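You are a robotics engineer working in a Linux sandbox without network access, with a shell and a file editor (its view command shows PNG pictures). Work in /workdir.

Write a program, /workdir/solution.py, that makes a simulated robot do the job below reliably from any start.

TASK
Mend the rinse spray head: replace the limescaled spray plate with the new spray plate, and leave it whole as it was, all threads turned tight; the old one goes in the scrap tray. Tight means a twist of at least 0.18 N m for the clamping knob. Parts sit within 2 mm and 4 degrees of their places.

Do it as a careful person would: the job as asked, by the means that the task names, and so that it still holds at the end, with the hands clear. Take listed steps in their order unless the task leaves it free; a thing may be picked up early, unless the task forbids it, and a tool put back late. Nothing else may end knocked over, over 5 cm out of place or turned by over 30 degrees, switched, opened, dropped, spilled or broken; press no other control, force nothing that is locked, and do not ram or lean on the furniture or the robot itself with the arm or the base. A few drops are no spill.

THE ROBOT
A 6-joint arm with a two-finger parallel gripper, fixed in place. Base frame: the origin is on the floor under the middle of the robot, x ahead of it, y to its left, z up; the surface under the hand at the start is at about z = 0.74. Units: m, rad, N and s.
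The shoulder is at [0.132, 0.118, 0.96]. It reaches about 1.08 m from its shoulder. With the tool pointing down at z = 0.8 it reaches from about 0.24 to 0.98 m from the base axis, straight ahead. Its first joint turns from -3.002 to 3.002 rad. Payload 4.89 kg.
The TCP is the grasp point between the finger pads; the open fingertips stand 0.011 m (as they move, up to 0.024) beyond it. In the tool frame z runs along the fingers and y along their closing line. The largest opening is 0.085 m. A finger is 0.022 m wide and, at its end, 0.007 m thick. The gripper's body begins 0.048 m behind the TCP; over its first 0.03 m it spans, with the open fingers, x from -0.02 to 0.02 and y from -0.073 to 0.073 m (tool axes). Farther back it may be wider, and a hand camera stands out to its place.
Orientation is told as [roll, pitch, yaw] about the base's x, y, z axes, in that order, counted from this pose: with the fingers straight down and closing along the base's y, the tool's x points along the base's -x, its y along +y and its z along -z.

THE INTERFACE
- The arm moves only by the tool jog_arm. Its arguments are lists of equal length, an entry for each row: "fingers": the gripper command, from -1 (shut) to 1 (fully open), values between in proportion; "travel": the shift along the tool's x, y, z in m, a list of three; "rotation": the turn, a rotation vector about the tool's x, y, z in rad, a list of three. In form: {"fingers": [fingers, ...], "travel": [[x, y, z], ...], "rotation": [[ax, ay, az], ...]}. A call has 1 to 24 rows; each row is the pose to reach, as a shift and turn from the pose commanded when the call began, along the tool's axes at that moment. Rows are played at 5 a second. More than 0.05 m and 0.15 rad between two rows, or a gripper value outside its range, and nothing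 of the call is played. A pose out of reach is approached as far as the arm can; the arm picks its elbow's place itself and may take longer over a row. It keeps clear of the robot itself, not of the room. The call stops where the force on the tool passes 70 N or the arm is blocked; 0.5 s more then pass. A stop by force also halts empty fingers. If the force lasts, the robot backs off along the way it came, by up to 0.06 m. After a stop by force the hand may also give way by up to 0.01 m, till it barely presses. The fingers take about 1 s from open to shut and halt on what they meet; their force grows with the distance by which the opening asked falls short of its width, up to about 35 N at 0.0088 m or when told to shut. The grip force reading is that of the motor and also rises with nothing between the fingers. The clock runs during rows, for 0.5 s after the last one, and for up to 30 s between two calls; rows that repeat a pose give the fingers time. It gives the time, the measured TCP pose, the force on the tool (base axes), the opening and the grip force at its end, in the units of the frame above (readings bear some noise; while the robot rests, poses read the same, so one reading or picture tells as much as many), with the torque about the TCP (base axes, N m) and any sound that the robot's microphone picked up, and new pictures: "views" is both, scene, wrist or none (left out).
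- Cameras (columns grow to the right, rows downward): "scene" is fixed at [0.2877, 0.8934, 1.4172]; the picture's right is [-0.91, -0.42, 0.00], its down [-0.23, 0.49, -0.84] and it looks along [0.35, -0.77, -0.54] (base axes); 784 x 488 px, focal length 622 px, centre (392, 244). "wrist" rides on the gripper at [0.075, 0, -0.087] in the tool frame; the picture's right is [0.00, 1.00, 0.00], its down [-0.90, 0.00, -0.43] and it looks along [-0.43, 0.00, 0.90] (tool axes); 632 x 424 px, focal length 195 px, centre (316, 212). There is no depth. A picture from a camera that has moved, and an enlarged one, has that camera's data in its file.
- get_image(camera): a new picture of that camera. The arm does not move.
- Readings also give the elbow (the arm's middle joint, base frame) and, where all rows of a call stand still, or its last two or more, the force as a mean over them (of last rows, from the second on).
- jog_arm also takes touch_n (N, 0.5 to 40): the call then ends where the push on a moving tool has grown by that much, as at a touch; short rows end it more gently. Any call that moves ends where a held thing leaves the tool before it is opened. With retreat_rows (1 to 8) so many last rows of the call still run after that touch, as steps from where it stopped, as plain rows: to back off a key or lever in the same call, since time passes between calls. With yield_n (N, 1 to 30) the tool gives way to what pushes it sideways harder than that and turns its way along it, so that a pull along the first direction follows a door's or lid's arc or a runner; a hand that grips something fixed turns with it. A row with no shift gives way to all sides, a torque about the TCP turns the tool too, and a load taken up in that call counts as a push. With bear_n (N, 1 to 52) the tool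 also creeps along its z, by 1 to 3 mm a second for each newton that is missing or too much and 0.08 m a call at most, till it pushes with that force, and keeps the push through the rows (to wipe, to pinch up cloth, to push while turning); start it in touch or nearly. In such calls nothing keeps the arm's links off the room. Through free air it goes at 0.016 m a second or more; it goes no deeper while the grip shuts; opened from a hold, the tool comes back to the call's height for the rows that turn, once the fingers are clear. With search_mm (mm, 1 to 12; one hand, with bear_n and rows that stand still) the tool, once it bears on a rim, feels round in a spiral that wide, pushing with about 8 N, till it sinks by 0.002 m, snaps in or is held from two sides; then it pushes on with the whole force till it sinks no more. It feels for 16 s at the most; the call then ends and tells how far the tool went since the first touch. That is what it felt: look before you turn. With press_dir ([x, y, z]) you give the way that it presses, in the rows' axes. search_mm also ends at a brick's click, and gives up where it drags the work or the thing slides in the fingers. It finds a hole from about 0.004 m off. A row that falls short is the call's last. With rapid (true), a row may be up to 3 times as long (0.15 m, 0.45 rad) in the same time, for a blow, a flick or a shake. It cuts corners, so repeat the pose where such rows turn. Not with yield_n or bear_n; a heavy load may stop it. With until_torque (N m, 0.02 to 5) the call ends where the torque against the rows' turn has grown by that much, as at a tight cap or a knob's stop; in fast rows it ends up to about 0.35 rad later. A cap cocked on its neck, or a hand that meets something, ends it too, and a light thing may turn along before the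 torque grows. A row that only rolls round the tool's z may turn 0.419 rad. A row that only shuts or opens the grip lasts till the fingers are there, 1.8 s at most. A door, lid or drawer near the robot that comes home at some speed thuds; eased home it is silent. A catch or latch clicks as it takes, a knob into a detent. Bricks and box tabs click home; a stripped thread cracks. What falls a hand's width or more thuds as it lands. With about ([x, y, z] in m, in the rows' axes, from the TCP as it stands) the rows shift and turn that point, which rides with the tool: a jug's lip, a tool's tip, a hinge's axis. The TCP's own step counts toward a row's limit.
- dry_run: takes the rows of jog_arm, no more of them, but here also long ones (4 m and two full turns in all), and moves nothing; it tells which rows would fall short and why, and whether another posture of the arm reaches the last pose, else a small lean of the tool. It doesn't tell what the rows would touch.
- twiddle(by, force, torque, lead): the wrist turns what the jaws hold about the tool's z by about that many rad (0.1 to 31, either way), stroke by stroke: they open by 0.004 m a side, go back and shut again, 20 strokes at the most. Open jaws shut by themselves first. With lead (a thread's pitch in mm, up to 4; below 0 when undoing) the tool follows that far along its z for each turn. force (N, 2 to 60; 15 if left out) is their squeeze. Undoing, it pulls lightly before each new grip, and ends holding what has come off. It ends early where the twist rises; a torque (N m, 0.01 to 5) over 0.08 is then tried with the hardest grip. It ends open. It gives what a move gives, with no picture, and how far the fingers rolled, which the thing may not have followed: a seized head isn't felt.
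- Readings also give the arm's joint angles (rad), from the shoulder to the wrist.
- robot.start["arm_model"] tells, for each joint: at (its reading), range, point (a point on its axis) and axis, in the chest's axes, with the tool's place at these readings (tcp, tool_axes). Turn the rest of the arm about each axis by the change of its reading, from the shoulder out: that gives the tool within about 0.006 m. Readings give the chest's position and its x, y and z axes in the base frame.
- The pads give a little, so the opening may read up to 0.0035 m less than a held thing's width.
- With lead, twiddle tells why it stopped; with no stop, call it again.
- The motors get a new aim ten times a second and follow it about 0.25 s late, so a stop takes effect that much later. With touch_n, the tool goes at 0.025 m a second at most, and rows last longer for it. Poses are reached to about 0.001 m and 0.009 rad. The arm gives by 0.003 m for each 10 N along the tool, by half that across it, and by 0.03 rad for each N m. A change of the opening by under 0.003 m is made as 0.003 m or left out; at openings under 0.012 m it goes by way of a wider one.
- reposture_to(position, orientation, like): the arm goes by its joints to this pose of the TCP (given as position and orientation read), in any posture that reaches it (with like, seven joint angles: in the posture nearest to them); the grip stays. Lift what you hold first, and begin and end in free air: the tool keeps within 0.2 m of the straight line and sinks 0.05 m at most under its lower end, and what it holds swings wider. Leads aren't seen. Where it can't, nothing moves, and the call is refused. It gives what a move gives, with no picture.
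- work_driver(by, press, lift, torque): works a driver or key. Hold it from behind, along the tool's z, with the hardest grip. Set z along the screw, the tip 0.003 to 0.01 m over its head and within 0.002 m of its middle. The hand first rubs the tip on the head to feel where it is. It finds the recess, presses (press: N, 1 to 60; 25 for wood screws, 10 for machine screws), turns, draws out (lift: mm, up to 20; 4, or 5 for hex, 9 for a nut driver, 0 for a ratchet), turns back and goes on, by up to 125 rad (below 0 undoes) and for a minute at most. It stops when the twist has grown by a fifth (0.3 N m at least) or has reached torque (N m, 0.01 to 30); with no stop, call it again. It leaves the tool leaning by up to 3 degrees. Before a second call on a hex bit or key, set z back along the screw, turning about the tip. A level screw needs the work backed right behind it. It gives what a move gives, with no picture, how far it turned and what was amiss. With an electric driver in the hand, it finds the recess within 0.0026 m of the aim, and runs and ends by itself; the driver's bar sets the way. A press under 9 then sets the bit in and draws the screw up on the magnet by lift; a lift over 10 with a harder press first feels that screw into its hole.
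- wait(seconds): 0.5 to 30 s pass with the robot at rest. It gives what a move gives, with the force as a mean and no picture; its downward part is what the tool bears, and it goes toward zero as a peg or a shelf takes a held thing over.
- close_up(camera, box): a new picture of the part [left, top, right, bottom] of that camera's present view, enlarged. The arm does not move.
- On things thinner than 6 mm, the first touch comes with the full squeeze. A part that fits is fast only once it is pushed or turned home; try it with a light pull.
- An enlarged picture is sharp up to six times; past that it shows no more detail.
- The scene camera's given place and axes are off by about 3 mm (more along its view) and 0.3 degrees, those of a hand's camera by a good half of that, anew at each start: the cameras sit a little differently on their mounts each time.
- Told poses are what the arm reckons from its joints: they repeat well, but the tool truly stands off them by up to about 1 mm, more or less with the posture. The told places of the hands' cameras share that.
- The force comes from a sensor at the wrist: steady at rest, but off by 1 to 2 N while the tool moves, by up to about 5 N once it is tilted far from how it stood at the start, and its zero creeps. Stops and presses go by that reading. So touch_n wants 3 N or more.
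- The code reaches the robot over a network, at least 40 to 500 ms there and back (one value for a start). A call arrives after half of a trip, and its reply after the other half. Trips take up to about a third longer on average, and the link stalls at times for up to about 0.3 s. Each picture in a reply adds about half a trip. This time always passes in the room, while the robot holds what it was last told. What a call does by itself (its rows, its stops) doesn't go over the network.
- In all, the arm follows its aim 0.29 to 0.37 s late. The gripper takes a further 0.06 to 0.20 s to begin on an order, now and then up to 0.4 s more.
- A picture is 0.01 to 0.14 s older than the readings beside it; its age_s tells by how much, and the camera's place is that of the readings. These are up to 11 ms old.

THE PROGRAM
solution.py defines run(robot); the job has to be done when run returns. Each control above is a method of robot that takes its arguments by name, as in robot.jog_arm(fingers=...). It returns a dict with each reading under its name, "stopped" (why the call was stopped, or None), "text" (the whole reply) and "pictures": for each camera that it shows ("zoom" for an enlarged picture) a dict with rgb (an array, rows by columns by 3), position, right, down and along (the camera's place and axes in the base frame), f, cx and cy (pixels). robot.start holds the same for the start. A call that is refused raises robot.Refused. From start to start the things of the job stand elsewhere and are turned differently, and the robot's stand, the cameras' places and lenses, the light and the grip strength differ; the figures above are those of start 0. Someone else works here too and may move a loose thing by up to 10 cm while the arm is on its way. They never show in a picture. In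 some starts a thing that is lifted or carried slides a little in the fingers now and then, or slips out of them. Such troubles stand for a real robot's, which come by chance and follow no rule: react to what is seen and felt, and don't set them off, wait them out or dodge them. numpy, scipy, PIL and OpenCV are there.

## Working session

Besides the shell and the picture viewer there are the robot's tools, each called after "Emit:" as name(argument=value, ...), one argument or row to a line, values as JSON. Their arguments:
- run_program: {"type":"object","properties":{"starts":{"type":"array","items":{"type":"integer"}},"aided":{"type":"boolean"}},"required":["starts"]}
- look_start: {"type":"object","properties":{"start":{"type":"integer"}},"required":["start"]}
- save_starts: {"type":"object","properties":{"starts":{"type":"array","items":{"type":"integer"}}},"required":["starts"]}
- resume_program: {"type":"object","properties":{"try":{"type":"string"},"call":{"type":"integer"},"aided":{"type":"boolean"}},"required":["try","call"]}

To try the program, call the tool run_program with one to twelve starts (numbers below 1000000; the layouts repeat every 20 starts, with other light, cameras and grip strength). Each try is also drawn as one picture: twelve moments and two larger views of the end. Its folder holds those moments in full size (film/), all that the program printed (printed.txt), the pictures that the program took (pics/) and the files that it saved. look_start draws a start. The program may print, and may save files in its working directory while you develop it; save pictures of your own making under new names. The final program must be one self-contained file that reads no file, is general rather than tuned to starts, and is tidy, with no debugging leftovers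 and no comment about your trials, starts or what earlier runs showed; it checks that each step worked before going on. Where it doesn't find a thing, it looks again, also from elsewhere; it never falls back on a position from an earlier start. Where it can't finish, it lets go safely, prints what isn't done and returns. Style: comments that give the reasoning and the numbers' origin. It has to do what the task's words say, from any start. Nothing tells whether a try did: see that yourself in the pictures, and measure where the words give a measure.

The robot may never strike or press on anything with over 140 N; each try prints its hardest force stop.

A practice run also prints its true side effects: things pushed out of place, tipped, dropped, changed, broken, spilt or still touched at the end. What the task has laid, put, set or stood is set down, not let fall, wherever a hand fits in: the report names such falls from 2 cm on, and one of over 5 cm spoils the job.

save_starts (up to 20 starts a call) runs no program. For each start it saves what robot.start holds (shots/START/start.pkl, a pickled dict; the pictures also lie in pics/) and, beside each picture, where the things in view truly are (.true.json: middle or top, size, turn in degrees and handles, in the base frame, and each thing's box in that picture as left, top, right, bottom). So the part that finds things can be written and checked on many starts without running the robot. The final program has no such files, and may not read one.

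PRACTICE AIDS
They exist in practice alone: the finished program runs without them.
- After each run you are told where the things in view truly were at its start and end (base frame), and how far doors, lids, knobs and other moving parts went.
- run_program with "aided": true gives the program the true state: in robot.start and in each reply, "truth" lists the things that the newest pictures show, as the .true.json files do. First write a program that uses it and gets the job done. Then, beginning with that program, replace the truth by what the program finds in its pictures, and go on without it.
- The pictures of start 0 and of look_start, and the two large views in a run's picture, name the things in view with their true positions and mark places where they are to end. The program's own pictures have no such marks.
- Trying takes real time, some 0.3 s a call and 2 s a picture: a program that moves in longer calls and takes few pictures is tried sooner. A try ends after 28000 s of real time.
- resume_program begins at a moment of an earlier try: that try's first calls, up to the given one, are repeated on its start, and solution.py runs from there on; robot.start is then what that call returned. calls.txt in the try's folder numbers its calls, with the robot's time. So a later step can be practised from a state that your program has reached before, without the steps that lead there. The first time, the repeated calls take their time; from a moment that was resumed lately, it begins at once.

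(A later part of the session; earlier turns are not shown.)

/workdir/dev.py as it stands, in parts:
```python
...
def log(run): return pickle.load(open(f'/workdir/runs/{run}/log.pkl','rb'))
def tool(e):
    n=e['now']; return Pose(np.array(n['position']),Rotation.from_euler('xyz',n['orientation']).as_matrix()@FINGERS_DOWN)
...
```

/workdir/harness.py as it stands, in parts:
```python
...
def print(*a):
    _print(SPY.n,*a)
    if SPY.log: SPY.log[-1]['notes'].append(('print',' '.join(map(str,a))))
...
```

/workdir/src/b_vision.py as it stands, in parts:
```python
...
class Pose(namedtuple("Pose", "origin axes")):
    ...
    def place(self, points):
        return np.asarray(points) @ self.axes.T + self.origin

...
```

```bash
cd /workdir && cat src/e_job.py
```

```text
# ---------------------------------------------------------------- the job

PITCH = 0.001           # the stud is M6, right-handed
THREAD = 0.006          # the knob rises six turns before it is free
TIGHT = 0.18            # N m, from the task
AIMED_TWIST = 0.28      # N m; well over TIGHT, and under the 0.3 or more at which the fingers slip
FALLEN = 0.3            # tilt from which a part counts as fallen over
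PLAY = 0.012            # opening over a part's width; the fingers are aimed to about 1 mm
LOOKOUT = 0.33          # TCP over the table; the fingers then clear the leaflet's 0.265
LOOKOUTS = [(0.0, 0.0), (-0.1, 0.0), (0.0, 0.1), (0.0, -0.1), (0.1, 0.0)]       # from the head
ATTEMPTS = 6


class Setback(Exception):
    """A step went wrong, but may be tried again."""


class Failure(Exception):
    """The job can't be finished."""


class Job:
    def __init__(self, robot):
        self.robot = robot
        self.hand = Hand(robot)
        self.head = UP * NOMINAL_TABLE      # where the head's axis meets the table
        self.table = None
        self.spins = {}                     # how guard and plate are turned on the head
        self.places = {}                    # where each part was last seen
        self.held = None                    # the part in the fingers
        self.grip = None                    # and its pose in the tool's frame

    # ------------------------------------------------------------ moving

    def go(self, to, yaw=None, lean=None, **options):
        """A move through free air, which has to end where it was meant to."""
        options.setdefault("speed", 0.1 if self.held else 0.2)
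        stopped = self.hand.move(to, yaw, lean, **options)
        self.check_hold()
        if stopped:
            raise Setback(f"the arm {stopped}")

    def check_hold(self):
        if self.held and abs(self.hand.width - self.held.width) > 0.005:
            part, self.held = self.held, None
            self.places.pop(part.name, None)
            raise Setback(f"the {part.name} has slipped out of the fingers")

    @property
    def travel_height(self):
        """Fingers and load reach up to 4 cm from the TCP, so here they pass 1 cm over the head."""
        return self.head[2] + HEAD_TOP + 0.05

    def withdraw(self, **options):
        if self.hand.aim.origin[2] < self.travel_height - 0.004:
            self.go(np.array([*self.hand.aim.origin[:2], self.travel_height]), **options)

    def travel(self, to, yaw, lean=0.0):
        """Up, across and down again."""
        self.withdraw()
        start = self.hand.aim.origin
        height = max(start[2], to[2], self.travel_height)
        if height > start[2] + 0.02:
            self.go(np.array([*start[:2], height]))
        if height > to[2] + 0.02:
            self.go(np.array([*to[:2], height]), yaw, lean)
        self.go(to, yaw, lean)

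    def camera_to(self, over, height, swing=0.0):
        """Bring the hand camera over a point, with the TCP at a height over the table."""
        yaw = self.hand.mid_yaw(over) + swing
        aside = attitude(yaw) @ self.hand.lens_on_tool.origin
        self.travel(np.array([*(over - aside)[:2], self.head[2] + height]), yaw)

    def grip_pose(self, part, pose, yaw, lean=0.0):
        """The tool's pose for taking a part. Leaning dips a corner of each finger. A fallen part
        is taken with the pads' middle on its waist, as far as the ground allows."""
        axes, dip = attitude(yaw, lean), 0.011 * abs(np.sin(lean))
        if part.tips is None:
            tips = pose.place(UP * part.waist) + 0.011 * axes[:, 2]
            tips[2] = max(tips[2], lowest(part, pose) + 0.003 + dip)
        else:
            tips = pose.origin + UP * (part.tips + dip)
        return Pose(tips - axes[:, 2] * tip_length(part.width), axes)

    def plan(self, part, pose, leans=(0.0,)):
        """The yaw and lean for the hand at a part, and the room they leave. Once there is some,
        more room is weighed against a turn of the wrist, against leaning, and for a fallen part
        against the tilt that it will keep when it is put down."""
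        waist, mid = pose.place(UP * part.waist), self.hand.mid_yaw(pose.origin)
        points = np.zeros((0, 3)) if self.is_on_stud(waist) else self.table.obstacles(waist, part.radius + 0.01)
        swings = np.linspace(-2.6, 2.6, 27)
        if FALLEN < pose.tilt < np.pi - FALLEN:     # the fingers have to close square to the bore
            swings = wrap(np.arctan2(pose.axes[1, 2], pose.axes[0, 2]) - mid + np.array([0, np.pi]))
        choices = []
        for yaw, lean in product(mid + swings, leans):
            tool = self.grip_pose(part, pose, yaw, lean)
            room = clearance(tool, part.width + PLAY, points) if self.hand.reaches(tool, yaw) else -np.inf
            needed = righting_lean(tool.relative(pose))
            cost = 0.001 * abs(yaw - mid) + 0.01 * abs(lean) + 0.05 * abs(needed - np.clip(needed, *LEAN_RANGE))
            choices.append((min(room, 0.004), min(room, 0.012) - cost, yaw, lean, room))
        return max(choices)[2:]

    # ------------------------------------------------------------ seeing

    def is_on_stud(self, origin):
        return np.linalg.norm((origin - self.head)[:2]) < 0.012 and origin[2] > self.head[2] + 0.1

    def seat(self, part):
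        return Pose.upright(self.head + UP * SEAT[part.name], self.spins.get(part.name, 0.0))

    def look_around(self):
        """Take a wide picture and enter it in the map of the table."""
        view = self.hand.look()
        view.hidden.append(self.head + solid([(0.03, 0.0), (0.03, HEAD_TOP)]))
        if self.held:
            view.hidden.append(self.hand.pose.carry(self.grip).place(1.1 * self.held.body))
        self.table.update(view)
        return view

    def survey(self, offset):
        """Two pictures from one point, since the fingers hide a part of each."""
        for swing in (-0.9, 0.9):
            self.camera_to(self.head + [*offset, 0], LOOKOUT, swing)
            self.look_around()

    def measure(self, part, guess, reach, slack=None):
        """The part's pose from a close-up, or None if it is not within `reach` of the guess.
        Without `slack` it may lie any way up."""
        view = self.hand.look_closely(guess.place(part.body), reach + 0.004)
        pose, share = fit_any_way(view, part, guess, reach) if slack is None else fit(view, part, guess, reach, slack)
        if part.colour in (Colour.TAN, Colour.STEEL):       # the two plates differ in colour alone
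            limescaled = np.mean(view.colours(pose.place(circle(0.017, 0.004)[0])) == Colour.TAN) > 0.2
            share *= limescaled == (part.colour == Colour.TAN)
        return pose if share >= SURE else None

    def inspect(self, part, guess):
        """Go over a place and see whether the part is there, standing or fallen."""
        self.hand.opening = part.width + PLAY
        self.travel(np.array([*guess.origin[:2], self.travel_height]), self.plan(part, guess)[0])
        self.look_around()
        nearer = [spot for spot in self.table.candidates(part) if np.linalg.norm(spot - guess.origin) < 0.04]
        return self.measure(part, Pose((nearer or [guess.origin])[0], guess.axes), 0.012)

    def guesses(self, part):
        """Where it was last seen, then whatever a fresh look from each lookout suggests."""
        if part.name in self.places:
            yield self.places.pop(part.name)
        for offset in LOOKOUTS:
            self.survey(offset)
            yield from map(Pose.upright, self.table.candidates(part))
            if offset == LOOKOUTS[0] and part is not KNOB:
                yield self.seat(part)

    def find(self, part):
        for guess in self.guesses(part):
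            pose = self.inspect(part, guess)
            if pose is not None:
                if pose.tilt < FALLEN:
                    self.places[part.name] = pose
                return pose
        raise Failure(f"the {part.name} was not found")

    def find_tray(self):
        for offset in LOOKOUTS:
            for _ in range(3):      # a tray that is cut off by the picture's edge is looked at again
                cells = self.table.tray_cells()
                if not cells.any():
                    break
                guess = self.table.grid[cells].mean(axis=0)
                self.camera_to(guess, 0.26)
                outline = tray_outline(self.look_around(), guess)
                if outline and np.abs(np.sort(outline[1]) - TRAY_SIDES).max() < 0.012:
                    return outline
            self.survey(offset)
        raise Failure("the scrap tray was not found")

    def head_guesses(self):
        """From the scene camera first; then from both cameras, with the arm in other places."""
        yield from head_candidates(View(self.robot.start["pictures"]["scene"]))
        for bearing in (0.0, 0.8, -0.8):
            self.camera_to(0.6 * np.array([np.cos(bearing), np.sin(bearing), 0.0]), LOOKOUT + 0.1)
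            yield from head_candidates(self.hand.look())
            yield from head_candidates(View(self.robot.get_image(camera="scene")["pictures"]["scene"]))

    def find_head(self):
        self.go(np.array([*self.hand.aim.origin[:2], max(self.hand.height, NOMINAL_TABLE + LOOKOUT + 0.04)]))
        for guess in self.head_guesses():
            self.camera_to(guess, LOOKOUT)
            nearer = [spot for spot in head_candidates(self.hand.look()) if np.linalg.norm(spot - guess) < 0.08]
            rough = Pose.upright((nearer or [guess])[0] + UP * SEAT[GUARD.name])
            pose = self.measure(CLAMPED_GUARD, rough, 0.012, UPRIGHT)
            if pose is not None:
                self.head = pose.origin - UP * SEAT[GUARD.name]
                return
        raise Failure("the spray head was not found")

    def feel_top(self):
        """The height of whatever is topmost on the head's axis, felt with shut fingers."""
        self.hand.opening = 0.0
        self.travel(self.head + UP * (HEAD_TOP + 0.022 + tip_length(0)), self.hand.mid_yaw(self.head))
        if not self.hand.move_to_height(self.head[2] + HEAD_TOP - 0.02 + tip_length(0), **GENTLY):
            raise Failure("the head's top was not felt where it was seen")
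        top = self.hand.height - tip_length(0)
        self.go(self.hand.aim.origin + UP * 0.012)
        return top

    def measure_head(self):
        """Find the head's axis and the hand camera's true place together. Seen from four sides,
        an error of the camera turns with the hand while the head stays, so the two come apart."""
        self.head = np.array([*self.head[:2], self.feel_top() - HEAD_TOP])
        self.hand.opening = FULL_OPENING
        views = []
        for swing in (0.75, 2.25, -0.75, -2.25):
            self.go(self.head + UP * 0.185, self.hand.mid_yaw(self.head) + swing)
            views.append(self.hand.look_closely(self.seat(GUARD).place(GUARD.body)))
        effects = np.vstack([np.hstack([np.eye(3)[:, :2], -view.told.axes]) for view in views])
        for slack in (UPRIGHT, UPRIGHT, STANDING):
            poses, shares = zip(*(fit(view, CLAMPED_GUARD, self.seat(GUARD), 0.007, slack) for view in views))
            misses = np.concatenate([pose.origin - self.seat(GUARD).origin for pose in poses])
            change = np.linalg.lstsq(effects, misses, rcond=None)[0]
            self.head = self.head + [*change[:2], 0]
            self.hand.mount = self.hand.mount + change[2:]
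            for view in views:
                view.remount(self.hand.mount)
        if min(shares) < SURE or np.abs(effects @ change - misses).max() > 0.001:
            raise Setback("the close-ups of the head disagree")
        spin = np.angle(np.mean([np.exp(3j * pose.spin) for pose in poses])) / 3
        # On the head as it stands, a row of the plate's jets lies square to a spoke of the guard.
        self.spins = {GUARD.name: spin, NEW_PLATE.name: spin + np.pi / 2}
        self.places = {part.name: self.seat(part) for part in (KNOB, GUARD, OLD_PLATE)}

    def measure_grip(self):
        """See how the part sits in the fingers now; returns whether it could be made out."""
        tool = self.hand.pose
        guess = tool.carry(self.grip)
        view = self.hand.look_closely(guess.place(self.held.body), 0.014)
        pose, share = fit(view, self.held, guess, 0.008, LOOSE)
        if share >= SURE:
            self.grip = tool.relative(pose)
        return share >= SURE

    # ------------------------------------------------------------ taking

    def take(self, part):
        if part is KNOB and self.is_on_stud(self.places.get(KNOB.name, self.seat(KNOB)).origin):
            top = self.feel_top()
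            if top > self.head[2] + STUD_TIP + 0.0025:
                return self.unscrew(top - KNOB.height)
            self.places.pop(KNOB.name, None)
        self.pick(part)

    def pick(self, part):
        """Take up a loose part. One that is hemmed in is first drawn clear. One that has fallen
        over is taken across its waist and put down as far upright as the hand can lean. It then
        settles on its next face, so two such turns right one that lies upside down."""
        barred = np.full(3, np.inf)     # where the fingers last failed to get down to it
        for _ in range(8):
            pose = self.find(part)
            if pose.tilt < FALLEN:
                taken, leans = part, (0.0, 0.2, -0.2, 0.4, -0.4)
            else:
                print(f"The {part.name} lies tilted by {np.degrees(pose.tilt):.0f} degrees; setting it up.")
                taken, leans = part._replace(width=2 * part.radius, tips=None), np.linspace(*LEAN_RANGE, 11)
            yaw, lean, room = self.plan(taken, pose, leans)
            if room < -0.002 or np.linalg.norm(pose.origin - barred) < 0.004:
                self.draw_clear(part, pose)
            elif not self.grasp(taken, pose, yaw, lean):
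                barred = pose.origin
            elif taken is part:
                return
            else:
                self.park()
        raise Setback(f"the {part.name} could not be taken upright")

    def grasp(self, part, pose, yaw, lean):
        """Take and lift a part; returns False if the fingers meet something on the way down."""
        self.hand.opening = part.width + PLAY
        # A last look with the fingertips still over anything that may have been moved meanwhile.
        self.travel(self.grip_pose(part, pose, yaw, lean).origin + UP * 0.04, yaw, lean)
        pose = self.measure(part, pose, 0.008, LOOSE)
        if pose is None:
            self.places.pop(part.name, None)
            raise Setback(f"the {part.name} is no longer where it was seen")
        pose = Pose(pose.origin + UP * max(0.0, self.head[2] - lowest(part, pose)), pose.axes)
        tool = self.grip_pose(part, pose, yaw, lean)
        self.go(tool.origin + UP * 0.03)
        if self.hand.move(tool.origin, **GENTLY) and self.hand.height > tool.origin[2] + 0.002:
            return False
        self.hand.set_opening(0.0)
        self.hold(part, pose)
        return True

    def draw_clear(self, part, pose):
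        """Press the shut fingers lightly on a part and draw it 2 cm away from what is next to it."""
        print(f"The {part.name} is hemmed in; drawing it clear.")
        self.places.pop(part.name, None)
        waist, top = pose.place(UP * part.waist), pose.place(part.body)[:, 2].max()
        if self.is_on_stud(waist):
            raise Setback(f"the fingers did not get down to the {part.name}")
        gaps = (waist - self.table.obstacles(waist, part.radius + 0.01)) * [1, 1, 0]
        away = np.sum(gaps / np.linalg.norm(gaps, axis=1, keepdims=True) ** 5, axis=0)
        touch, at = part._replace(width=0.0, tips=0.0), Pose.upright([*waist[:2], top])
        yaw, lean, _ = self.plan(touch, at, (0.0, 0.3, -0.3))
        self.withdraw()
        self.hand.opening = 0.0
        self.travel(self.grip_pose(touch, at, yaw, lean).origin + UP * 0.015, yaw, lean)
        if self.hand.move(self.hand.aim.origin - UP * 0.04, **GENTLY):
            self.hand.move(self.hand.aim.origin + 0.02 * away / np.linalg.norm(away), speed=0.02, bear_n=4)
        self.withdraw()

    def hold(self, part, pose):
        """Check the grip on a part that stands at `pose`, and lift it."""
        if abs(self.hand.width - part.width) > 0.004:
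            raise Setback(f"the fingers did not close on the {part.name}")
        self.held, self.grip = part, self.hand.pose.relative(pose)
        self.grip.origin[1] = 0.0       # the fingers centre it
        if self.is_on_stud(pose.origin):
            self.withdraw(speed=0.025, touch_n=15)
        else:
            self.withdraw(speed=0.06)

    def grip_knob(self, underside, wrist):
        """Take the knob on the stud anew, with the last joint at the given angle."""
        self.hand.set_opening(KNOB.width + PLAY)
        self.hand.roll(wrist - self.hand.wrist)
        knob = Pose.upright([*self.head[:2], underside])
        self.go(self.grip_pose(KNOB, knob, self.hand.yaw).origin, lean=0.0, speed=0.03)
        self.hand.set_opening(0.0)
        if abs(self.hand.width - KNOB.width) > 0.004:
            raise Setback("the fingers did not close on the clamping knob")

    def knob_is_free(self):
        """A light pull: does the knob come along? On its thread it gives 0.2 mm at most."""
        before = self.hand.height
        self.hand.move(self.hand.aim.origin + UP * 0.004, speed=0.005, touch_n=4)
        return self.hand.height - before > 0.0014

    def unscrew(self, underside):
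        for _ in range(10):
            self.grip_knob(underside, WRIST_LIMIT)
            self.hand.roll(-2 * WRIST_LIMIT)
            underside += PITCH * WRIST_LIMIT / np.pi
            if self.knob_is_free():
                tips = self.hand.height - tip_length(KNOB.width)
                return self.hold(KNOB, Pose.upright([*self.head[:2], tips - KNOB.tips]))
        raise Setback("the clamping knob did not come off")

    # ------------------------------------------------------------ putting

    def level_lean(self):
        """The lean of the hand that holds the part most nearly level. The knob is to be turned
        about the tool's own axis, so for it up to 2 degrees are left out."""
        lean = righting_lean(self.grip)
        return 0.0 if self.held is KNOB and abs(lean) < 0.04 else np.clip(lean, *LEAN_RANGE)

    def tcp_for(self, point, yaw):
        """Where the TCP has to be for the held part to stand on a point."""
        pose = Pose(np.zeros(3), attitude(yaw, self.level_lean())).carry(self.grip)
        return point - [*pose.origin[:2], lowest(self.held, pose)]

    def carry_to(self, point, yaw):
        self.travel(self.tcp_for(point, yaw), yaw, self.level_lean())

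    def gap_under(self, height):
        """How far the held part, or a fingertip if that is lower, stands over a height."""
        tool = self.hand.pose
        tips = tool.place(box((-0.011, 0.011), (0.0,), (tip_length(self.held.width),)))
        return min(lowest(self.held, tool.carry(self.grip)), *tips[:, 2]) - height

    def release(self):
        part, self.held = self.held, None
        if part.tips is not None:
            self.places[part.name] = self.hand.pose.carry(self.grip)
        self.hand.set_opening(part.width + PLAY)
        self.withdraw(speed=0.1)

    def set_down(self, spot, is_clear):
        """Set the held part on a spot, unless a last look or an early touch speaks against it."""
        part = self.held
        self.measure_grip()
        yaw = self.plan(part, Pose.upright(spot), (self.level_lean(),))[0]
        self.carry_to(spot + UP * 0.06, yaw)
        self.look_around()
        if not is_clear():
            return False
        self.measure_grip()
        self.go(self.tcp_for(spot + UP * 0.03, yaw), yaw, self.level_lean())
        touched = self.hand.move(self.tcp_for(spot - UP * 0.006, yaw), **GENTLY)
        self.check_hold()
        if not touched or self.gap_under(spot[2]) > 0.008:
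            return False
        self.release()
        self.look_around()
        if part.tips is not None and self.measure(part, Pose.upright(spot), 0.008, STANDING) is None:
            raise Setback(f"the {part.name} does not stand where it was put")
        return True

    def park(self):
        for _ in range(3):
            spot, radius = self.table.free_spot(), self.held.radius
            if self.set_down(spot, lambda: self.table.is_free(spot, radius + 0.008)):
                return
        raise Setback("no free place was found on the table")

    def scrap(self):
        for _ in range(3):
            spot = self.find_tray()[0].origin + UP * TRAY_FLOOR
            if self.held is not OLD_PLATE:
                self.take(OLD_PLATE)
            if self.set_down(spot, lambda: self.table.tray_cells()[self.table.distance(spot) < 0.032].all()):
                return
        raise Setback("the way into the scrap tray was not clear")

    def stud_yaw(self):
        """The yaw that turns the held part as it belongs; for the knob, one with a full stroke ahead."""
        mid = self.hand.mid_yaw(self.head)
        if self.held is KNOB:
            return mid + WRIST_LIMIT - 0.1
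        spin = Pose(0, attitude(mid, self.level_lean()) @ self.grip.axes).spin
        swing = wrap(self.spins[self.held.name] - spin)
        return mid + (swing if self.held is GUARD and abs(swing) < 2.5 else wrap(swing, self.held.period))

    def thread_on(self, rest):
        """Lower the held part over the stud until its underside is at `rest` over the table."""
        self.measure_grip()
        self.carry_to(self.head + UP * (HEAD_TOP + 0.01), self.stud_yaw())
        for _ in range(3):
            if not self.measure_grip():
                raise Setback(f"the {self.held.name} can't be made out in the fingers")
            if self.held is KNOB and (self.level_lean() or abs(self.grip.origin[0]) > 0.0018):
                raise Setback("the clamping knob is not in line with the wrist")
            yaw = self.stud_yaw()
            self.go(self.tcp_for(self.head + UP * (STUD_TIP + 0.008), yaw), yaw, self.level_lean())
            self.hand.move(self.tcp_for(self.head + UP * (rest - 0.004), yaw), **GENTLY)
            # It may catch twice: on the stud's tip, and the guard's skirt on the plate's edge.
            for _ in range(3):
                self.check_hold()
                if self.gap_under(self.head[2] + rest) > 0.0012:
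                    self.measure_grip()
                if self.gap_under(self.head[2] + rest) <= 0.0012:
                    return
                self.hand.stay(rows=6, bear_n=6, search_mm=3)
            self.withdraw(speed=0.025, touch_n=15)
        raise Setback(f"the {self.held.name} did not go onto the stud")

    def check_seat(self, part):
        """The task allows 2 mm and 4 degrees; the rest is left for the error of measuring."""
        seat = self.seat(part)
        pose = self.measure(part, seat, 0.004, LOOSE)
        if pose is None or np.linalg.norm(pose.origin - seat.origin) > 0.0017 or pose.tilt > np.radians(3):
            raise Setback(f"the {part.name} is not on its seat")
        if abs(wrap(pose.spin - seat.spin, part.period)) > np.radians(3):
            raise Setback(f"the {part.name} is not turned as it was")

    def mount(self):
        part = self.held
        self.thread_on(SEAT[part.name])
        self.release()
        self.check_seat(part)

    def screw_on(self):
        self.start_thread()
        self.held, self.places[KNOB.name] = None, self.seat(KNOB)
        seat = self.seat(KNOB).origin[2]
        underside = seat + THREAD
        for _ in range(10):
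            underside = max(seat, underside - PITCH * WRIST_LIMIT / np.pi)
            self.grip_knob(underside, -WRIST_LIMIT)
            if self.hand.roll(2 * WRIST_LIMIT, until_torque=0.08):
                # It may only be tightened if it has run all the way down, not if it is cocked.
                self.hand.set_opening(KNOB.width + PLAY)
                self.withdraw()
                if abs(self.feel_top() - KNOB.height - seat) > 0.0012:
                    raise Setback("the clamping knob binds before it is down")
                if self.tighten():
                    return
        raise Setback("the clamping knob does not get tight")

    def start_thread(self):
        """Turn the knob under a light push until a pull no longer lifts it."""
        for _ in range(3):
            self.thread_on(SEAT[KNOB.name] + THREAD)
            self.hand.roll(WRIST_LIMIT - self.hand.wrist, step=0.34, bear_n=5)
            if not self.knob_is_free():
                return
        raise Setback("the clamping knob does not catch its thread")

    def tighten(self):
        """Turn on in steps of about 0.03 N m. The pads relax within a second, so what counts is the
        reading right after a step, as the median of three. Returns whether that is surely enough."""
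        zero = self.hand.twist
        self.grip_knob(self.seat(KNOB).origin[2], -1.0)
        readings, best = [0.0, 0.0], 0.0
        while best < AIMED_TWIST and len(readings) < 30:
            self.hand.roll(0.06)
            readings.append(self.hand.twist - zero)
            best = max(best, np.median(readings[-3:]))
        self.hand.set_opening(KNOB.width + PLAY)
        self.withdraw()
        return best > TIGHT + 0.04

    # ------------------------------------------------------------ the steps

    def recover(self):
        """After a setback: empty the hand, and draw it back."""
        try:
            self.check_hold()
            if self.held:
                self.park()
        except Setback as setback:
            print(f"Also, {setback}.")
        if not self.held:
            self.hand.set_opening(min(FULL_OPENING, max(self.hand.width, 0.018) + 0.015))
            self.hand.move_to_height(max(self.hand.height, self.travel_height), speed=0.1)

    def persist(self, step):
        for _ in range(ATTEMPTS):
            try:
                return step()
            except Setback as setback:
                print(f"Trying again: {setback}.")
                self.recover()
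        raise Failure(f"{ATTEMPTS} attempts did not succeed")

    def bring(self, part, put):
        if self.held is not part:
            self.take(part)
        put()

    def prepare(self):
        self.find_head()
        self.measure_head()
        self.table = Table(self.head)
        self.survey(LOOKOUTS[0])

    def check_tray(self):
        """The tray is loose, so see at the end that the old plate still lies in it."""
        plate = self.find(OLD_PLATE)
        tray, sides = self.find_tray()
        if np.any(np.abs(tray.local(plate.origin)[:2]) > sides / 2 - OLD_PLATE.radius):
            self.scrap()

    def steps(self):
        return [("find and measure the spray head", self.prepare),
                ("take off the clamping knob", lambda: self.bring(KNOB, self.park)),
                ("take off the spray guard", lambda: self.bring(GUARD, self.park)),
                ("lay the limescaled plate in the scrap tray", self.scrap),
                ("fit the new spray plate", lambda: self.bring(NEW_PLATE, self.mount)),
                ("put the spray guard back", lambda: self.bring(GUARD, self.mount)),
                ("screw the clamping knob tight", lambda: self.bring(KNOB, self.screw_on)),
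                ("check the scrap tray", self.check_tray)]

    def leave(self):
        """End with an empty hand, high over the work."""
        self.recover()
        if not self.held:
            self.hand.opening = FULL_OPENING
            self.hand.move_to_height(max(self.hand.height, self.head[2] + LOOKOUT))


def run(robot):
    job = Job(robot)
    steps = job.steps()
    try:
        while steps:
            job.persist(steps[0][1])
            steps.pop(0)
        print("The spray head is mended.")
    except (Failure, robot.Refused) as reason:
        print(f"Stopped: {reason}. Not done: {'; '.join(name for name, _ in steps)}.")
    job.leave()
```

```bash
cd /workdir && cat harness.py exp3.py exp4.py exp5.py; cat rep.py | head -80; ls runs | tail -20
```

```text
# ======== development harness (not part of the final program)
import pickle as _pk, sys as _sys
LIMIT=650
class _Spy:
    def __init__(s,robot):
        s._r=robot; s.start=robot.start; s.Refused=robot.Refused; s.log=[]; s.last=robot.start; s.truth={}; s._t(robot.start); s.n=0; s.notes=[]
    def _t(s,r):
        for x in r.get('truth') or []:
            if 'centre' in x or x['name'] not in s.truth or 'centre' not in s.truth[x['name']]: s.truth[x['name']]=x
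    def __getattr__(s,name):
        f=getattr(s._r,name)
        def g(**kw):
            if s.n>=LIMIT: raise SystemExit('call limit')
            r=f(**kw); s._t(r); s.n+=1
            if r.get('position') is not None: s.last=r
            fr=_sys._getframe(1); st=[]
            while fr:
                if type(fr.f_locals.get('self')).__name__=='Job' and fr.f_code.co_name not in('persist','<lambda>','go'): st.append(fr.f_code.co_name+(':'+fr.f_locals['part'].name[:5] if fr.f_code.co_name=='bring' else ''))
                fr=fr.f_back
            e=dict(n=s.n,call=name,tag='/'.join(st[::-1]),opt={k:v for k,v in kw.items() if k not in('travel','rotation','fingers')},
                   now={k:s.last.get(k) for k in('clock','position','orientation','wrist_force','ft_torque','width','grasp_force','joint angles')},
                   stopped=r.get('stopped'),text=r.get('text'),truth={k:dict(v) for k,v in s.truth.items() if any(w in k for w in('spray','knob','scrap'))},
                   pics={k:{a:b for a,b in v.items() if a!='rgb'} for k,v in (r.get('pictures') or {}).items()},notes=[])
            if 'travel' in kw: e['last_row']=(kw['fingers'][-1],kw['travel'][-1],kw['rotation'][-1],len(kw['travel']))
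            if s.n==1: e['start']=(s.start['position'],s.start['orientation'])
            if s.n==1: e['arm_model']=s.start.get('arm_model')
            s.log.append(e)
            return r
        return g
_fit=fit
def fit(view,part,guess,reach,slack=STANDING):
    pose,q=_fit(view,part,guess,reach,slack)
    if SPY.log: SPY.log[-1]['notes'].append(('fit',part.name,pose.origin.tolist(),pose.axes.tolist(),float(q),guess.origin.tolist(),guess.axes.tolist(),reach,slack.tolist(),(view.told.local(view.camera.origin)).tolist()))
    return pose,q
_print=print
def print(*a):
    _print(SPY.n,*a)
    if SPY.log: SPY.log[-1]['notes'].append(('print',' '.join(map(str,a))))
_run=run
def run(robot):
    spy=_Spy(robot); globals()['SPY']=spy
    try: _run(spy)
    finally: _pk.dump(spy.log,open('log.pkl','wb'))
_plan=Job.plan
def _p(self,part,pose,leans=(0.0,)):
    r=_plan(self,part,pose,leans)
    if SPY.log: SPY.log[-1]['notes'].append(('plan',part.name,float(r[0]-self.hand.mid_yaw(pose.origin)),float(r[1]),float(r[2]),len(leans)))
    return r
Job.plan=_p
_fit_tilted=fit_tilted
def fit_tilted(view,part,spot,reach,tilts):
    n=len(SPY.log[-1]['notes']); pose,q=_fit_tilted(view,part,spot,reach,tilts); del SPY.log[-1]['notes'][n:]
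    SPY.log[-1]['notes'].append(('fallen',part.name,pose.origin.tolist(),pose.axes.tolist(),float(q),list(spot),None,reach,None,(view.told.local(view.camera.origin)).tolist()))
    return pose,q

LIMIT=260
def _views(job,spy,part):
    c=np.array(spy.truth[part.name]['centre']); h=job.hand
    for sw in (0,1.57,-2.3):
        job.travel(np.array([*c[:2],job.travel_height]),h.mid_yaw(c)+sw); h.look_closely(c+solid([(0.025,-0.01),(0.025,0.01)]))
        c=np.array(spy.truth[part.name]['centre'])
    print(spy.truth[part.name])
def _topple(job,spy,part,pose):
    """the righting, run backwards: the part is taken for one that is upside down"""
    flipped=Pose(pose.place(UP*2*part.waist),pose.axes@np.diag([1.,-1,-1]))
    taken=part._replace(width=2*part.radius,tips=None)
    yaw,lean,room=job.plan(taken,flipped,np.linspace(*LEAN_RANGE,11)); print('plan',yaw,lean,room)
    assert job.grasp(taken,pose,yaw,lean)
    job.grip=job.grip.carry(Pose(UP*2*part.waist,np.diag([1.,-1,-1])))
    mg=job.measure_grip; job.measure_grip=lambda: job.hand.look_closely(job.hand.pose.carry(job.grip).place(part.body),0.014)
    job.park(); job.measure_grip=mg
def _run(spy):
    job=Job(spy); job.prepare(); job.persist(lambda: job.bring(KNOB,job.park))
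    for k in range(2):
        job.persist(lambda: _topple(job,spy,KNOB,job.find(KNOB))); job.places.pop(KNOB.name,None); _views(job,spy,KNOB)
    job.persist(lambda: job.pick(KNOB)); job.park()

LIMIT=60
def _run(spy):
    r=spy.get_image(camera='wrist'); spy.start={**spy.start,'pictures':r['pictures']}
    job=Job(spy); job.head=np.array([0.595,0.305,0.74]); h=job.hand
    c=np.array(spy.truth[KNOB.name]['centre']); print(spy.truth[KNOB.name])
    for sw in (-2.1,-0.55,1.0,2.6):
        for z in (0.206,0.07):
            job.travel(np.array([*c[:2],0.74+z]),h.mid_yaw(c)+sw); h.look_closely(c+solid([(0.012,-0.01),(0.012,0.01)]))
    job.camera_to(c,0.08,0.0); h.look_closely(c+solid([(0.012,-0.01),(0.012,0.01)]))

LIMIT=1100
def _drop(job,spy,part,rng,where=None):
    h=job.hand
    if where is None:
        T=job.table; ok=(T.room()>0.05)&(T.distance(job.head)<0.17)
        cells=T.grid[ok]; where=cells[rng.integers(len(cells))]
    # regrip askew, so that the part leaves the hand well tilted
    job.park(); pose=job.find(part); yaw,lean,room=job.plan(part,pose,(-0.5,)); 
    if room<0.002: yaw,lean,room=job.plan(part,pose,(0.0,))
    job.grasp(part,pose,yaw,lean)
    away=where-job.head; best=None
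    for sw in rng.permutation(np.linspace(-2.4,2.4,17)):
        yaw=h.mid_yaw(where)+sw; lean=rng.uniform(0.8,1.25); tool=Pose(where+UP*0.12,attitude(yaw,lean))
        if h.reaches(tool,yaw) and clearance(tool,0.08,job.table.obstacles(where,0))>0.015: best=(yaw,lean); break
    if best is None: best=(h.mid_yaw(where),0.3)
    job.go(np.array([*h.aim.origin[:2],job.head[2]+0.28])); job.go(where+UP*0.28,*best); job.go(where+UP*0.12)
    job.held=None; job.places.pop(part.name,None); h.set_opening(0.085); job.go(where+UP*0.28); job.go(where+UP*0.28,lean=0.0); h.look()
    x=spy.truth[part.name]; print('DROP',part.name[:5],'tilt',x.get('tilt'),'from head',np.round(np.array(x['centre'])-job.head,3))
def _run(spy):
    job=Job(spy); job.persist(job.prepare); rng=np.random.default_rng(int(abs(spy.start['position'][0])*1e4)+SEED)
    for part in (KNOB,GUARD,OLD_PLATE,NEW_PLATE):
        job.persist(lambda: job.take(part)); n0=spy.n
        try: _drop(job,spy,part,rng,job.table.grid[job.table.tray_cells()].mean(axis=0) if part is OLD_PLATE else None)
        except Setback as s: print('drop failed',s); job.recover()
        n0=spy.n
        try: job.persist(job.scrap if part is OLD_PLATE else lambda: job.bring(part,job.park))
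        except Failure as f: print('FAILED',f); job.recover()
        print('END',part.name[:5],'tilt',spy.truth[part.name].get('tilt'),spy.n-n0,'calls')
SEED=0
from dev import *
import sys
def fits(run):
    for e in log(run):
        for n in e['notes']:
            if n[0]=='print': print('   >>',e['n'],n[1]); continue
            if n[0]=='plan': print('   plan',e['n'],n[1][:5],np.round(n[2:],3)); continue
            p=PARTS[n[1]]; pose=Pose(np.array(n[2]),np.array(n[3]))
            s=''
            if p.name in e['truth']:
                x=e['truth'][p.name]; c=pose.place(UP*p.height/2)
                sp=wrap(pose.spin-np.radians(x['yaw']+90),p.period) if p.period else 0
                s=f"err {((c-x['centre'])@tool(e).axes*1000).round(1)} tilt {np.degrees(pose.tilt):.1f}/{x.get('tilt')} spin {np.degrees(sp):.0f} inhand {(tool(e).local(pose.origin)*1000).round(1)}"
            print(e['n'],'/'.join(e['tag'].split('/')[-3:]),p.name[:8],n[0],f'q={n[4]:.2f}',s)
def calls(run,a,b):
    for e in log(run)[a-1:b]:
        n=e['now']; print(e['n'],e['call'][:5],'/'.join(e['tag'].split('/')[-2:]),n['clock'],n['position'],n['wrist_force'],n['ft_torque'][2],n['width'],'j7',n['joint angles'][-1],{k:v for k,v in e['opt'].items() if k not in('camera','box')} or '',(e['stopped'] or '')[:100],[x for x in e['text'].split('\n') if not x.startswith(('clock','posi','orient','wrist','ft_','width','grasp','joint','elbow','chest','mean','stopped')) and e['call'] in('jog_arm',)] or '')
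if __name__=='__main__':
    if sys.argv[1]=='f': fits(sys.argv[2])
    if sys.argv[1]=='c': calls(sys.argv[2],int(sys.argv[3]),int(sys.argv[4]))
    if sys.argv[1]=='e':
        for r in sys.argv[2:]: print(r); print('\n'.join(events(r)))
011_start100
011_start101
011_start102
011_start103
011_start104
011_start105
011_start114
011_start115
011_start116
011_start117
011_start118
011_start119
012_start116
013_start116
014_start116
015_start100
016_start100
017_start100
017_start103
017_start105
```

```bash
cd /workdir && python rep.py c 017_start103 170 232; grep -v '^\s*$' runs/017_start103/printed.txt | tail -60
```

```text
170 jog_a camera_to/travel 316.7 [0.4343, -0.4626, 1.0696] [-0.1, -0.3, -0.4] -0.02 0.0851 j7 -1.203   
171 jog_a camera_to/travel 320.9 [0.3635, -0.6592, 1.0699] [-0.2, -0.1, -0.2] -0.01 0.0851 j7 0.817   
172 get_i survey/look_around 320.9 [0.3635, -0.6592, 1.0699] [-0.2, -0.1, -0.2] -0.01 0.0851 j7 0.817   
173 jog_a camera_to/travel 324.8 [0.4754, -0.6202, 1.0696] [-0.3, -0.3, 0.2] -0.01 0.0851 j7 -0.822   
174 get_i survey/look_around 324.8 [0.4754, -0.6202, 1.0696] [-0.3, -0.3, 0.2] -0.01 0.0851 j7 -0.822   
175 jog_a inspect/travel 327.4 [0.3663, -0.45, 1.0693] [-0.3, -1.0, -0.1] -0.01 0.0711 j7 -0.003   
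176 jog_a inspect/travel 329.0 [0.3661, -0.4502, 0.9457] [-0.7, -0.6, 0.3] 0.01 0.0711 j7 -0.005   
177 get_i inspect/look_around 329.0 [0.3661, -0.4502, 0.9457] [-0.7, -0.6, 0.3] 0.01 0.0711 j7 -0.005   
178 close inspect/measure 329.0 [0.3661, -0.4502, 0.9457] [-0.7, -0.6, 0.3] 0.01 0.0711 j7 -0.005   
179 jog_a grasp/travel 335.8 [0.3677, -0.4509, 0.9461] [0.2, 0.3, -1.4] -0.01 0.0711 j7 0.225   
180 jog_a grasp/travel 337.4 [0.3679, -0.451, 0.8062] [-0.4, 0.5, -0.9] 0.05 0.0711 j7 0.223   
181 close grasp/measure 337.4 [0.3679, -0.451, 0.8062] [-0.4, 0.5, -0.9] 0.05 0.0711 j7 0.223   
182 jog_a pick/grasp 338.9 [0.3679, -0.451, 0.795] [0.0, 0.5, -0.6] 0.01 0.0711 j7 0.223   
183 jog_a pick/grasp 341.6 [0.3684, -0.4515, 0.7651] [0.1, 0.7, -0.9] 0.0 0.0711 j7 0.223 {'touch_n': 4}  
184 jog_a pick/grasp 343.4 [0.3683, -0.4514, 0.7653] [0.0, 0.8, -0.6] -0.01 0.0585 j7 0.225   
185 jog_a hold/withdraw 347.4 [0.3681, -0.4513, 0.9457] [0.2, 0.6, -1.5] -0.02 0.0581 j7 0.223   
186 close set_down/measure_grip 347.4 [0.3681, -0.4513, 0.9457] [0.2, 0.6, -1.5] -0.02 0.0581 j7 0.223   
187 jog_a carry_to/travel 351.2 [0.4468, -0.5488, 0.946] [-0.9, 0.0, -0.6] -0.02 0.0581 j7 -1.143   
188 jog_a carry_to/travel 354.4 [0.5246, -0.6467, 0.9461] [-0.5, 1.6, -1.1] 0.04 0.0578 j7 -2.632   
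189 jog_a carry_to/travel 356.4 [0.5243, -0.646, 0.8411] [-0.2, 1.6, -0.9] 0.03 0.0578 j7 -2.63   
190 get_i set_down/look_around 356.4 [0.5243, -0.646, 0.8411] [-0.2, 1.6, -0.9] 0.03 0.0578 j7 -2.63   
191 close set_down/measure_grip 356.4 [0.5243, -0.646, 0.8411] [-0.2, 1.6, -0.9] 0.03 0.0578 j7 -2.63   
192 jog_a travel/withdraw 359.4 [0.5244, -0.6462, 0.9452] [-0.1, 1.1, -1.4] 0.0 0.0578 j7 -2.63   
193 jog_a carry_to/travel 362.7 [0.5245, -0.5928, 0.9461] [-1.1, 0.4, 0.6] -0.01 0.0578 j7 -0.648   
194 jog_a carry_to/travel 363.7 [0.5235, -0.5921, 0.9463] [-1.1, 0.5, 0.8] 0.0 0.0578 j7 -0.641   ['out of reach, approached as far as the arm can: row 1 (row 1: joint 3 at its end (1 is at the shoulder); short by 0.003 m and 0.122 rad)']
195 close set_down/measure_grip 363.7 [0.5235, -0.5921, 0.9463] [-1.1, 0.5, 0.8] 0.0 0.0578 j7 -0.641   
196 jog_a carry_to/travel 365.3 [0.5229, -0.5914, 0.9452] [-1.6, 0.8, 0.6] 0.02 0.0578 j7 -0.627   ['out of reach, approached as far as the arm can: row 1 (row 1: joint 3 at its end (1 is at the shoulder); short by 0.003 m and 0.122 rad)']
197 jog_a camera_to/travel 366.3 [0.522, -0.5904, 0.9536] [-1.2, 0.8, 0.9] 0.02 0.0578 j7 -0.628   ['out of reach, approached as far as the arm can: row 1 (row 1: joint 3 at its end (1 is at the shoulder); short by 0.009 m and 0.0 rad)']
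198 close set_down/measure_grip 366.3 [0.522, -0.5904, 0.9536] [-1.2, 0.8, 0.9] 0.02 0.0578 j7 -0.628   
199 jog_a carry_to/travel 367.9 [0.5207, -0.5889, 0.9539] [-1.4, 0.0, 0.6] -0.06 0.0578 j7 -0.614   ['out of reach, approached as far as the arm can: row 1 (row 1: joint 3 at its end (1 is at the shoulder); short by 0.003 m and 0.122 rad)']
200 jog_a camera_to/travel 368.9 [0.5201, -0.5878, 0.9628] [-1.0, 0.6, 0.7] 0.0 0.0578 j7 -0.62   ['out of reach, approached as far as the arm can: row 1 (row 1: joint 3 at its end (1 is at the shoulder); short by 0.01 m and 0.0 rad)']
201 close set_down/measure_grip 368.9 [0.5201, -0.5878, 0.9628] [-1.0, 0.6, 0.7] 0.0 0.0578 j7 -0.62   
202 jog_a carry_to/travel 370.5 [0.519, -0.5864, 0.9624] [-1.1, 0.2, 0.6] -0.05 0.0578 j7 -0.607   ['out of reach, approached as far as the arm can: row 1 (row 1: joint 3 at its end (1 is at the shoulder); short by 0.003 m and 0.105 rad)']
203 jog_a camera_to/travel 371.5 [0.5183, -0.5854, 0.9706] [-1.4, 0.6, 0.7] -0.03 0.0578 j7 -0.609   ['out of reach, approached as far as the arm can: row 1 (row 1: joint 3 at its end (1 is at the shoulder); short by 0.01 m and 0.0 rad)']
204 close set_down/measure_grip 371.5 [0.5183, -0.5854, 0.9706] [-1.4, 0.6, 0.7] -0.03 0.0578 j7 -0.609   
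205 jog_a carry_to/travel 373.1 [0.5174, -0.5841, 0.9708] [-1.2, 1.0, 0.5] 0.05 0.0578 j7 -0.599   ['out of reach, approached as far as the arm can: row 1 (row 1: joint 3 at its end (1 is at the shoulder); short by 0.003 m and 0.105 rad)']
206 jog_a camera_to/travel 374.1 [0.5161, -0.5832, 0.9801] [-1.4, 0.4, 0.3] -0.03 0.0578 j7 -0.602   ['out of reach, approached as far as the arm can: row 1 (row 1: joint 3 at its end (1 is at the shoulder); short by 0.011 m and 0.0 rad)']
207 close set_down/measure_grip 374.1 [0.5161, -0.5832, 0.9801] [-1.4, 0.4, 0.3] -0.03 0.0578 j7 -0.602   
208 jog_a carry_to/travel 375.8 [0.5153, -0.5824, 0.9798] [-1.3, 0.8, 0.4] 0.01 0.0578 j7 -0.595   ['out of reach, approached as far as the arm can: row 1 (row 1: joint 3 at its end (1 is at the shoulder); short by 0.003 m and 0.105 rad)']
209 jog_a camera_to/travel 376.8 [0.5139, -0.5809, 0.9878] [-1.0, 0.2, 0.0] -0.05 0.0578 j7 -0.595   ['out of reach, approached as far as the arm can: row 1 (row 1: joint 3 at its end (1 is at the shoulder); short by 0.01 m and 0.0 rad)']
210 close set_down/measure_grip 376.8 [0.5139, -0.5809, 0.9878] [-1.0, 0.2, 0.0] -0.05 0.0578 j7 -0.595   
211 jog_a carry_to/travel 378.4 [0.5136, -0.5801, 0.9881] [-1.2, 0.5, 0.5] -0.02 0.0578 j7 -0.588   ['out of reach, approached as far as the arm can: row 1 (row 1: joint 3 at its end (1 is at the shoulder); short by 0.003 m and 0.105 rad)']
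212 close set_down/measure_grip 378.4 [0.5136, -0.5801, 0.9881] [-1.2, 0.5, 0.5] -0.02 0.0578 j7 -0.588   
213 jog_a carry_to/travel 379.9 [0.5123, -0.5787, 0.9876] [-0.9, 0.5, 0.6] 0.0 0.0578 j7 -0.581   ['out of reach, approached as far as the arm can: row 1 (row 1: joint 3 at its end (1 is at the shoulder); short by 0.003 m and 0.105 rad)']
214 jog_a inspect/travel 382.7 [0.4049, -0.5943, 0.9879] [-0.1, -0.5, -0.4] -0.01 0.0578 j7 0.005   
215 jog_a inspect/travel 384.1 [0.4043, -0.5951, 0.9459] [-0.8, -0.2, -0.3] 0.01 0.0578 j7 0.003   
216 get_i inspect/look_around 384.1 [0.4043, -0.5951, 0.9459] [-0.8, -0.2, -0.3] 0.01 0.0578 j7 0.003   
217 close inspect/measure 384.1 [0.4043, -0.5951, 0.9459] [-0.8, -0.2, -0.3] 0.01 0.0578 j7 0.003   
218 jog_a grasp/travel 388.0 [0.405, -0.5945, 0.9461] [-0.6, -0.1, 0.1] 0.02 0.0578 j7 0.003   
219 jog_a grasp/travel 389.2 [0.405, -0.5945, 0.9261] [-0.5, -0.5, 0.0] 0.01 0.0578 j7 0.003   
220 close grasp/measure 389.2 [0.405, -0.5945, 0.9261] [-0.5, -0.5, 0.0] 0.01 0.0578 j7 0.003   
221 jog_a pick/grasp 390.6 [0.4045, -0.595, 0.9166] [-1.1, -0.7, -0.1] 0.01 0.0578 j7 0.003   
222 jog_a pick/grasp 392.4 [0.4052, -0.5962, 0.908] [-0.5, -1.4, 0.7] 0.0 0.0578 j7 0.003 {'touch_n': 4} stopped in row 6: the force on the tool changed by as much as was asked; the commanded pose now lies 
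223 jog_a travel/withdraw 393.6 [0.4044, -0.5952, 0.946] [-0.7, -0.7, -0.9] -0.01 0.0578 j7 0.0   
224 jog_a inspect/travel 394.6 [0.4035, -0.5944, 0.9459] [-0.2, -0.5, -0.7] 0.0 0.0578 j7 0.0   
225 get_i inspect/look_around 394.6 [0.4035, -0.5944, 0.9459] [-0.2, -0.5, -0.7] 0.0 0.0578 j7 0.0   
226 close inspect/measure 394.6 [0.4035, -0.5944, 0.9459] [-0.2, -0.5, -0.7] 0.0 0.0578 j7 0.0   
227 close set_down/measure_grip 394.6 [0.4035, -0.5944, 0.9459] [-0.2, -0.5, -0.7] 0.0 0.0578 j7 0.0   
228 jog_a carry_to/travel 403.5 [0.523, -0.6563, 0.9461] [-0.5, 1.5, -1.2] 0.05 0.0578 j7 -2.639   
229 jog_a carry_to/travel 405.5 [0.5232, -0.6564, 0.8397] [-0.3, 1.2, -0.8] 0.04 0.0578 j7 -2.637   
230 get_i set_down/look_around 405.5 [0.5232, -0.6564, 0.8397] [-0.3, 1.2, -0.8] 0.04 0.0578 j7 -2.637   
231 close set_down/measure_grip 405.5 [0.5232, -0.6564, 0.8397] [-0.3, 1.2, -0.8] 0.04 0.0578 j7 -2.637   
232 jog_a park/set_down 407.4 [0.5232, -0.657, 0.8095] [0.0, 1.8, -0.8] 0.01 0.0578 j7 -2.637   
99 DROP clamp tilt 0 from head [0.151 0.051 0.008]
131 END clamp tilt 0 32 calls
169 DROP spray tilt 180 from head [-0.035  0.14   0.013]
178 The spray guard lies tilted by 179 degrees; setting it up.
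194 Trying again: the arm fell short of its aim.
196 Also, the arm fell short of its aim.
197 Trying again: the arm fell short of its aim.
199 Also, the arm fell short of its aim.
200 Trying again: the arm fell short of its aim.
202 Also, the arm fell short of its aim.
203 Trying again: the arm fell short of its aim.
205 Also, the arm fell short of its aim.
206 Trying again: the arm fell short of its aim.
208 Also, the arm fell short of its aim.
209 Trying again: the arm fell short of its aim.
211 Also, the arm fell short of its aim.
211 FAILED 6 attempts did not succeed
213 Also, the arm fell short of its aim.
213 END spray tilt 105 44 calls
226 The limescaled spray plate is hemmed in; drawing it clear.
226 Trying again: the fingers did not get down to the limescaled spray plate.
274 drop failed the fingers did not close on the limescaled spray plate
301 END limes tilt 0 25 calls
345 DROP new s tilt 0 from head [0.141 0.02  0.008]
372 END new s tilt 0 27 calls
```

```bash
cd /workdir && cat dev.py; python - <<'E'
from dev import *
L=log('017_start103')
print(L[0]['arm_model'])
for n in (188,189,193,194,196):
    e=L[n-1]; print(n,e['now']['joint angles'],e['now']['orientation'],e['now']['position'], tool(e).place([0,0,-0.28]), np.linalg.norm(tool(e).place([0,0,-0.28])[:2]-[0.06,0]))
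print(L[193]['text'])
E
python rep.py f 017_start103 | sed -n '/^169/,/^232/p' | head -50
```

```text
import json, glob, numpy as np, cv2, time
from PIL import Image
exec(''.join(open(f).read() for f in sorted(glob.glob('/workdir/src/*.py'))))
def load(f):
    c=json.load(open(f.replace('.png','.json'))); c['rgb']=np.array(Image.open(f).convert('RGB')); return c
def draw(view,part,pose,label=''):
    im=(255*(view.rgb/255)**0.8).astype(np.uint8).copy()
    for e,pts,px,n in visible_edges(view,part,pose):
        for p in px: cv2.circle(im,(int(p[0]*16-8),int(p[1]*16-8)),20,(255,0,255),-1,cv2.LINE_AA,4)
    for b in view.hidden:
        cv2.polylines(im,[cv2.convexHull(np.clip(view.project(b),-2e4,2e4).astype(np.int32))],True,(255,255,0),1)
    cv2.putText(im,label,(4,14),0,0.5,(255,255,0),1,cv2.LINE_AA)
    return im
def sheet(ims,cols,out='/workdir/my/m.png',sc=1.0):
    ims=[cv2.resize(i,None,fx=sc,fy=sc,interpolation=cv2.INTER_AREA) for i in ims]
    h=max(i.shape[0] for i in ims); w=max(i.shape[1] for i in ims)
    W=np.zeros((h*((len(ims)+cols-1)//cols),w*cols,3),np.uint8)
    for k,i in enumerate(ims): W[k//cols*h:k//cols*h+i.shape[0],k%cols*w:k%cols*w+i.shape[1]]=i
    Image.fromarray(W).save(out)
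np.set_printoptions(precision=4,suppress=True,linewidth=200)
import pickle
def log(run): return pickle.load(open(f'/workdir/runs/{run}/log.pkl','rb'))
def tool(e):
    n=e['now']; return Pose(np.array(n['position']),Rotation.from_euler('xyz',n['orientation']).as_matrix()@FINGERS_DOWN)
PARTS={p.name:p for p in (KNOB,GUARD,OLD_PLATE,NEW_PLATE)}
def events(run):
    """moves of things that are not explained by the hand"""
    L=log(run); out=[]
    for a,b in zip(L,L[1:]):
        for k,x in b['truth'].items():
            y=a['truth'].get(k)
            if not y or 'centre' not in x or 'centre' not in y: continue
            d=np.array(x['centre'])-y['centre']
            ra,rb=tool(a).local(y['centre']),tool(b).local(x['centre'])
            if (np.linalg.norm(d)>0.0025 and np.linalg.norm(ra-rb)>0.0025) or abs(x.get('tilt',0)-y.get('tilt',0))>=4:
                out.append(f"{b['n']} {b['call']} {b['tag']} t={b['now']['clock']} {k[:10]} {y['centre']}->{x['centre']} rel {np.round(ra*1000)}->{np.round(rb*1000)} tilt {y.get('tilt')}->{x.get('tilt')} w={b['now']['width']} {(b['stopped'] or '')[:70]}")
    return out
def pictures(run):
    L=log(run); files=sorted(glob.glob(f'/workdir/runs/{run}/pics/*.json')); files=[f for f in files if 'true' not in f and '/000_' not in f]
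    meta=[json.load(open(f)) for f in files]; used=set()
    for e in L:
        for k,p in e['pics'].items():
            for i,(f,m) in enumerate(zip(files,meta)):
                if i not in used and k in f.split('/')[-1] and np.allclose(m['position'],p['position']) and abs(m['cx']-p['cx'])<1e-6 and abs(m['f']-p['f'])<1e-6:
                    used.add(i); yield e,k,f.replace('.json','.png'); break
def view_of(e,f,mount=np.zeros(3)):
    T=tool(e); return View({**load(f),'position':T.place(lens_of(f))},mount,[T.place(b) for b in finger_bodies(e['now']['width'])])
def true_pose(e,p):
    x=e['truth'][p.name]; return Pose.upright(np.array(x['centre'])-UP*p.height/2,np.radians(x['yaw']+(90 if p is GUARD else 0)))

import functools
@functools.lru_cache(None)
def _lens(d):
    import os
    if not os.path.exists(d+'/000_wrist.json'):
        e=pickle.load(open(d+'/../log.pkl','rb'))[0]; return tool(e).local(e['pics']['wrist']['position'])
    c=json.load(open(d+'/000_wrist.json')); L=pickle.load(open(d+'/../log.pkl','rb'))
    for e in L:
        if 'start' in e: return Pose(np.array(e['start'][0]),Rotation.from_euler('xyz',e['start'][1]).as_matrix()@FINGERS_DOWN).local(c['position'])
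    return np.array([0.075,0,-0.087])
def lens_of(f): return _lens(f.rsplit('/',1)[0])
{'at': [-1.57882, 0.23981, 0.0, 1.41319, 1.65352, 1.5708, -1.57865], 'range': [[-2.96706, 2.96706], [-1.65806, 1.95477], [0.0, 0.0], [0.03491, 2.86234], [-1.15192, 4.76475], [-2.96706, 2.96706], [-3.05433, 3.05433]], 'point': [[0.06, 0.0, 0.0], [0.198, -0.0011, 0.0], [0.198, -0.0011, 0.0], [0.0662, -0.101, 0.4128], [0.063, -0.4917, 0.3807], [0.19, -0.4927, 0.3807], [0.1892, -0.5928, 0.2807]], 'axis': [[0.0, 0.0, 1.0], [1.0, -0.0081, 0.0], [0.0, 0.0, 0.0], [1.0, -0.0081, 0.0], [-1.0, 0.0081, 0.0], [0.0081, 1.0, -0.0006], [-0.0001, -0.0006, -1.0]], 'slides': [False, False, False, False, False, False, False], 'tcp': [0.1892, -0.5928, 0.1387], 'tool_axes': [[-1.0, 0.0003, 0.0001], [0.0003, 1.0, -0.0006], [-0.0001, -0.0006, -1.0]]}
188 [-0.979, 0.688, 0.0, 1.529, 2.889, 2.037, -2.632] [0.003, 0.797, 1.489] [0.5246, -0.6467, 0.9461] [ 0.5418 -0.4472  1.1418] 0.6573345906936496
189 [-0.979, 0.855, 0.0, 1.559, 3.094, 2.037, -2.63] [-0.004, 0.803, 1.482] [0.5243, -0.646, 0.8411] [ 0.541  -0.4453  1.0356] 0.6554820274500293
193 [-0.915, 1.29, 0.0, 0.038, 0.717, 2.129, -0.648] [0.002, 0.805, -0.086] [0.5245, -0.5928, 0.9461] [ 0.7255 -0.6107  1.1402] 0.9032653749293068
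194 [-0.916, 1.246, 0.0, 0.126, 0.766, 2.124, -0.641] [-0.008, 0.798, -0.101] [0.5235, -0.5921, 0.9463] [ 0.7232 -0.6101  1.1418] 0.9011063587502087
196 [-0.918, 1.276, 0.0, 0.066, 0.728, 2.117, -0.627] [-0.007, 0.798, -0.117] [0.5229, -0.5914, 0.9452] [ 0.7222 -0.6129  1.1407] 0.9022909759214509
clock: 363.7
position: [0.5235, -0.5921, 0.9463]
orientation: [-0.008, 0.798, -0.101]
wrist_force: [-1.1, 0.5, 0.8]
ft_torque: [-0.04, -0.11, 0.0]
width: 0.0578
grasp_force: 35.3
joint angles: [-0.916, 1.246, 0.0, 0.126, 0.766, 2.124, -0.641]
elbow: [0.311, -0.3151, 1.0951]
out of reach, approached as far as the arm can: row 1 (row 1: joint 3 at its end (1 is at the shoulder); short by 0.003 m and 0.122 rad)
joints allow a turn about the tool's z of: [3.665, -2.269]
chest position: [-0.0001, 0.0, 0.96]
chest axes: [[1.0, 0.0, 0.0], [0.0, 1.0, 0.0], [0.0, 0.0, 1.0]]
```

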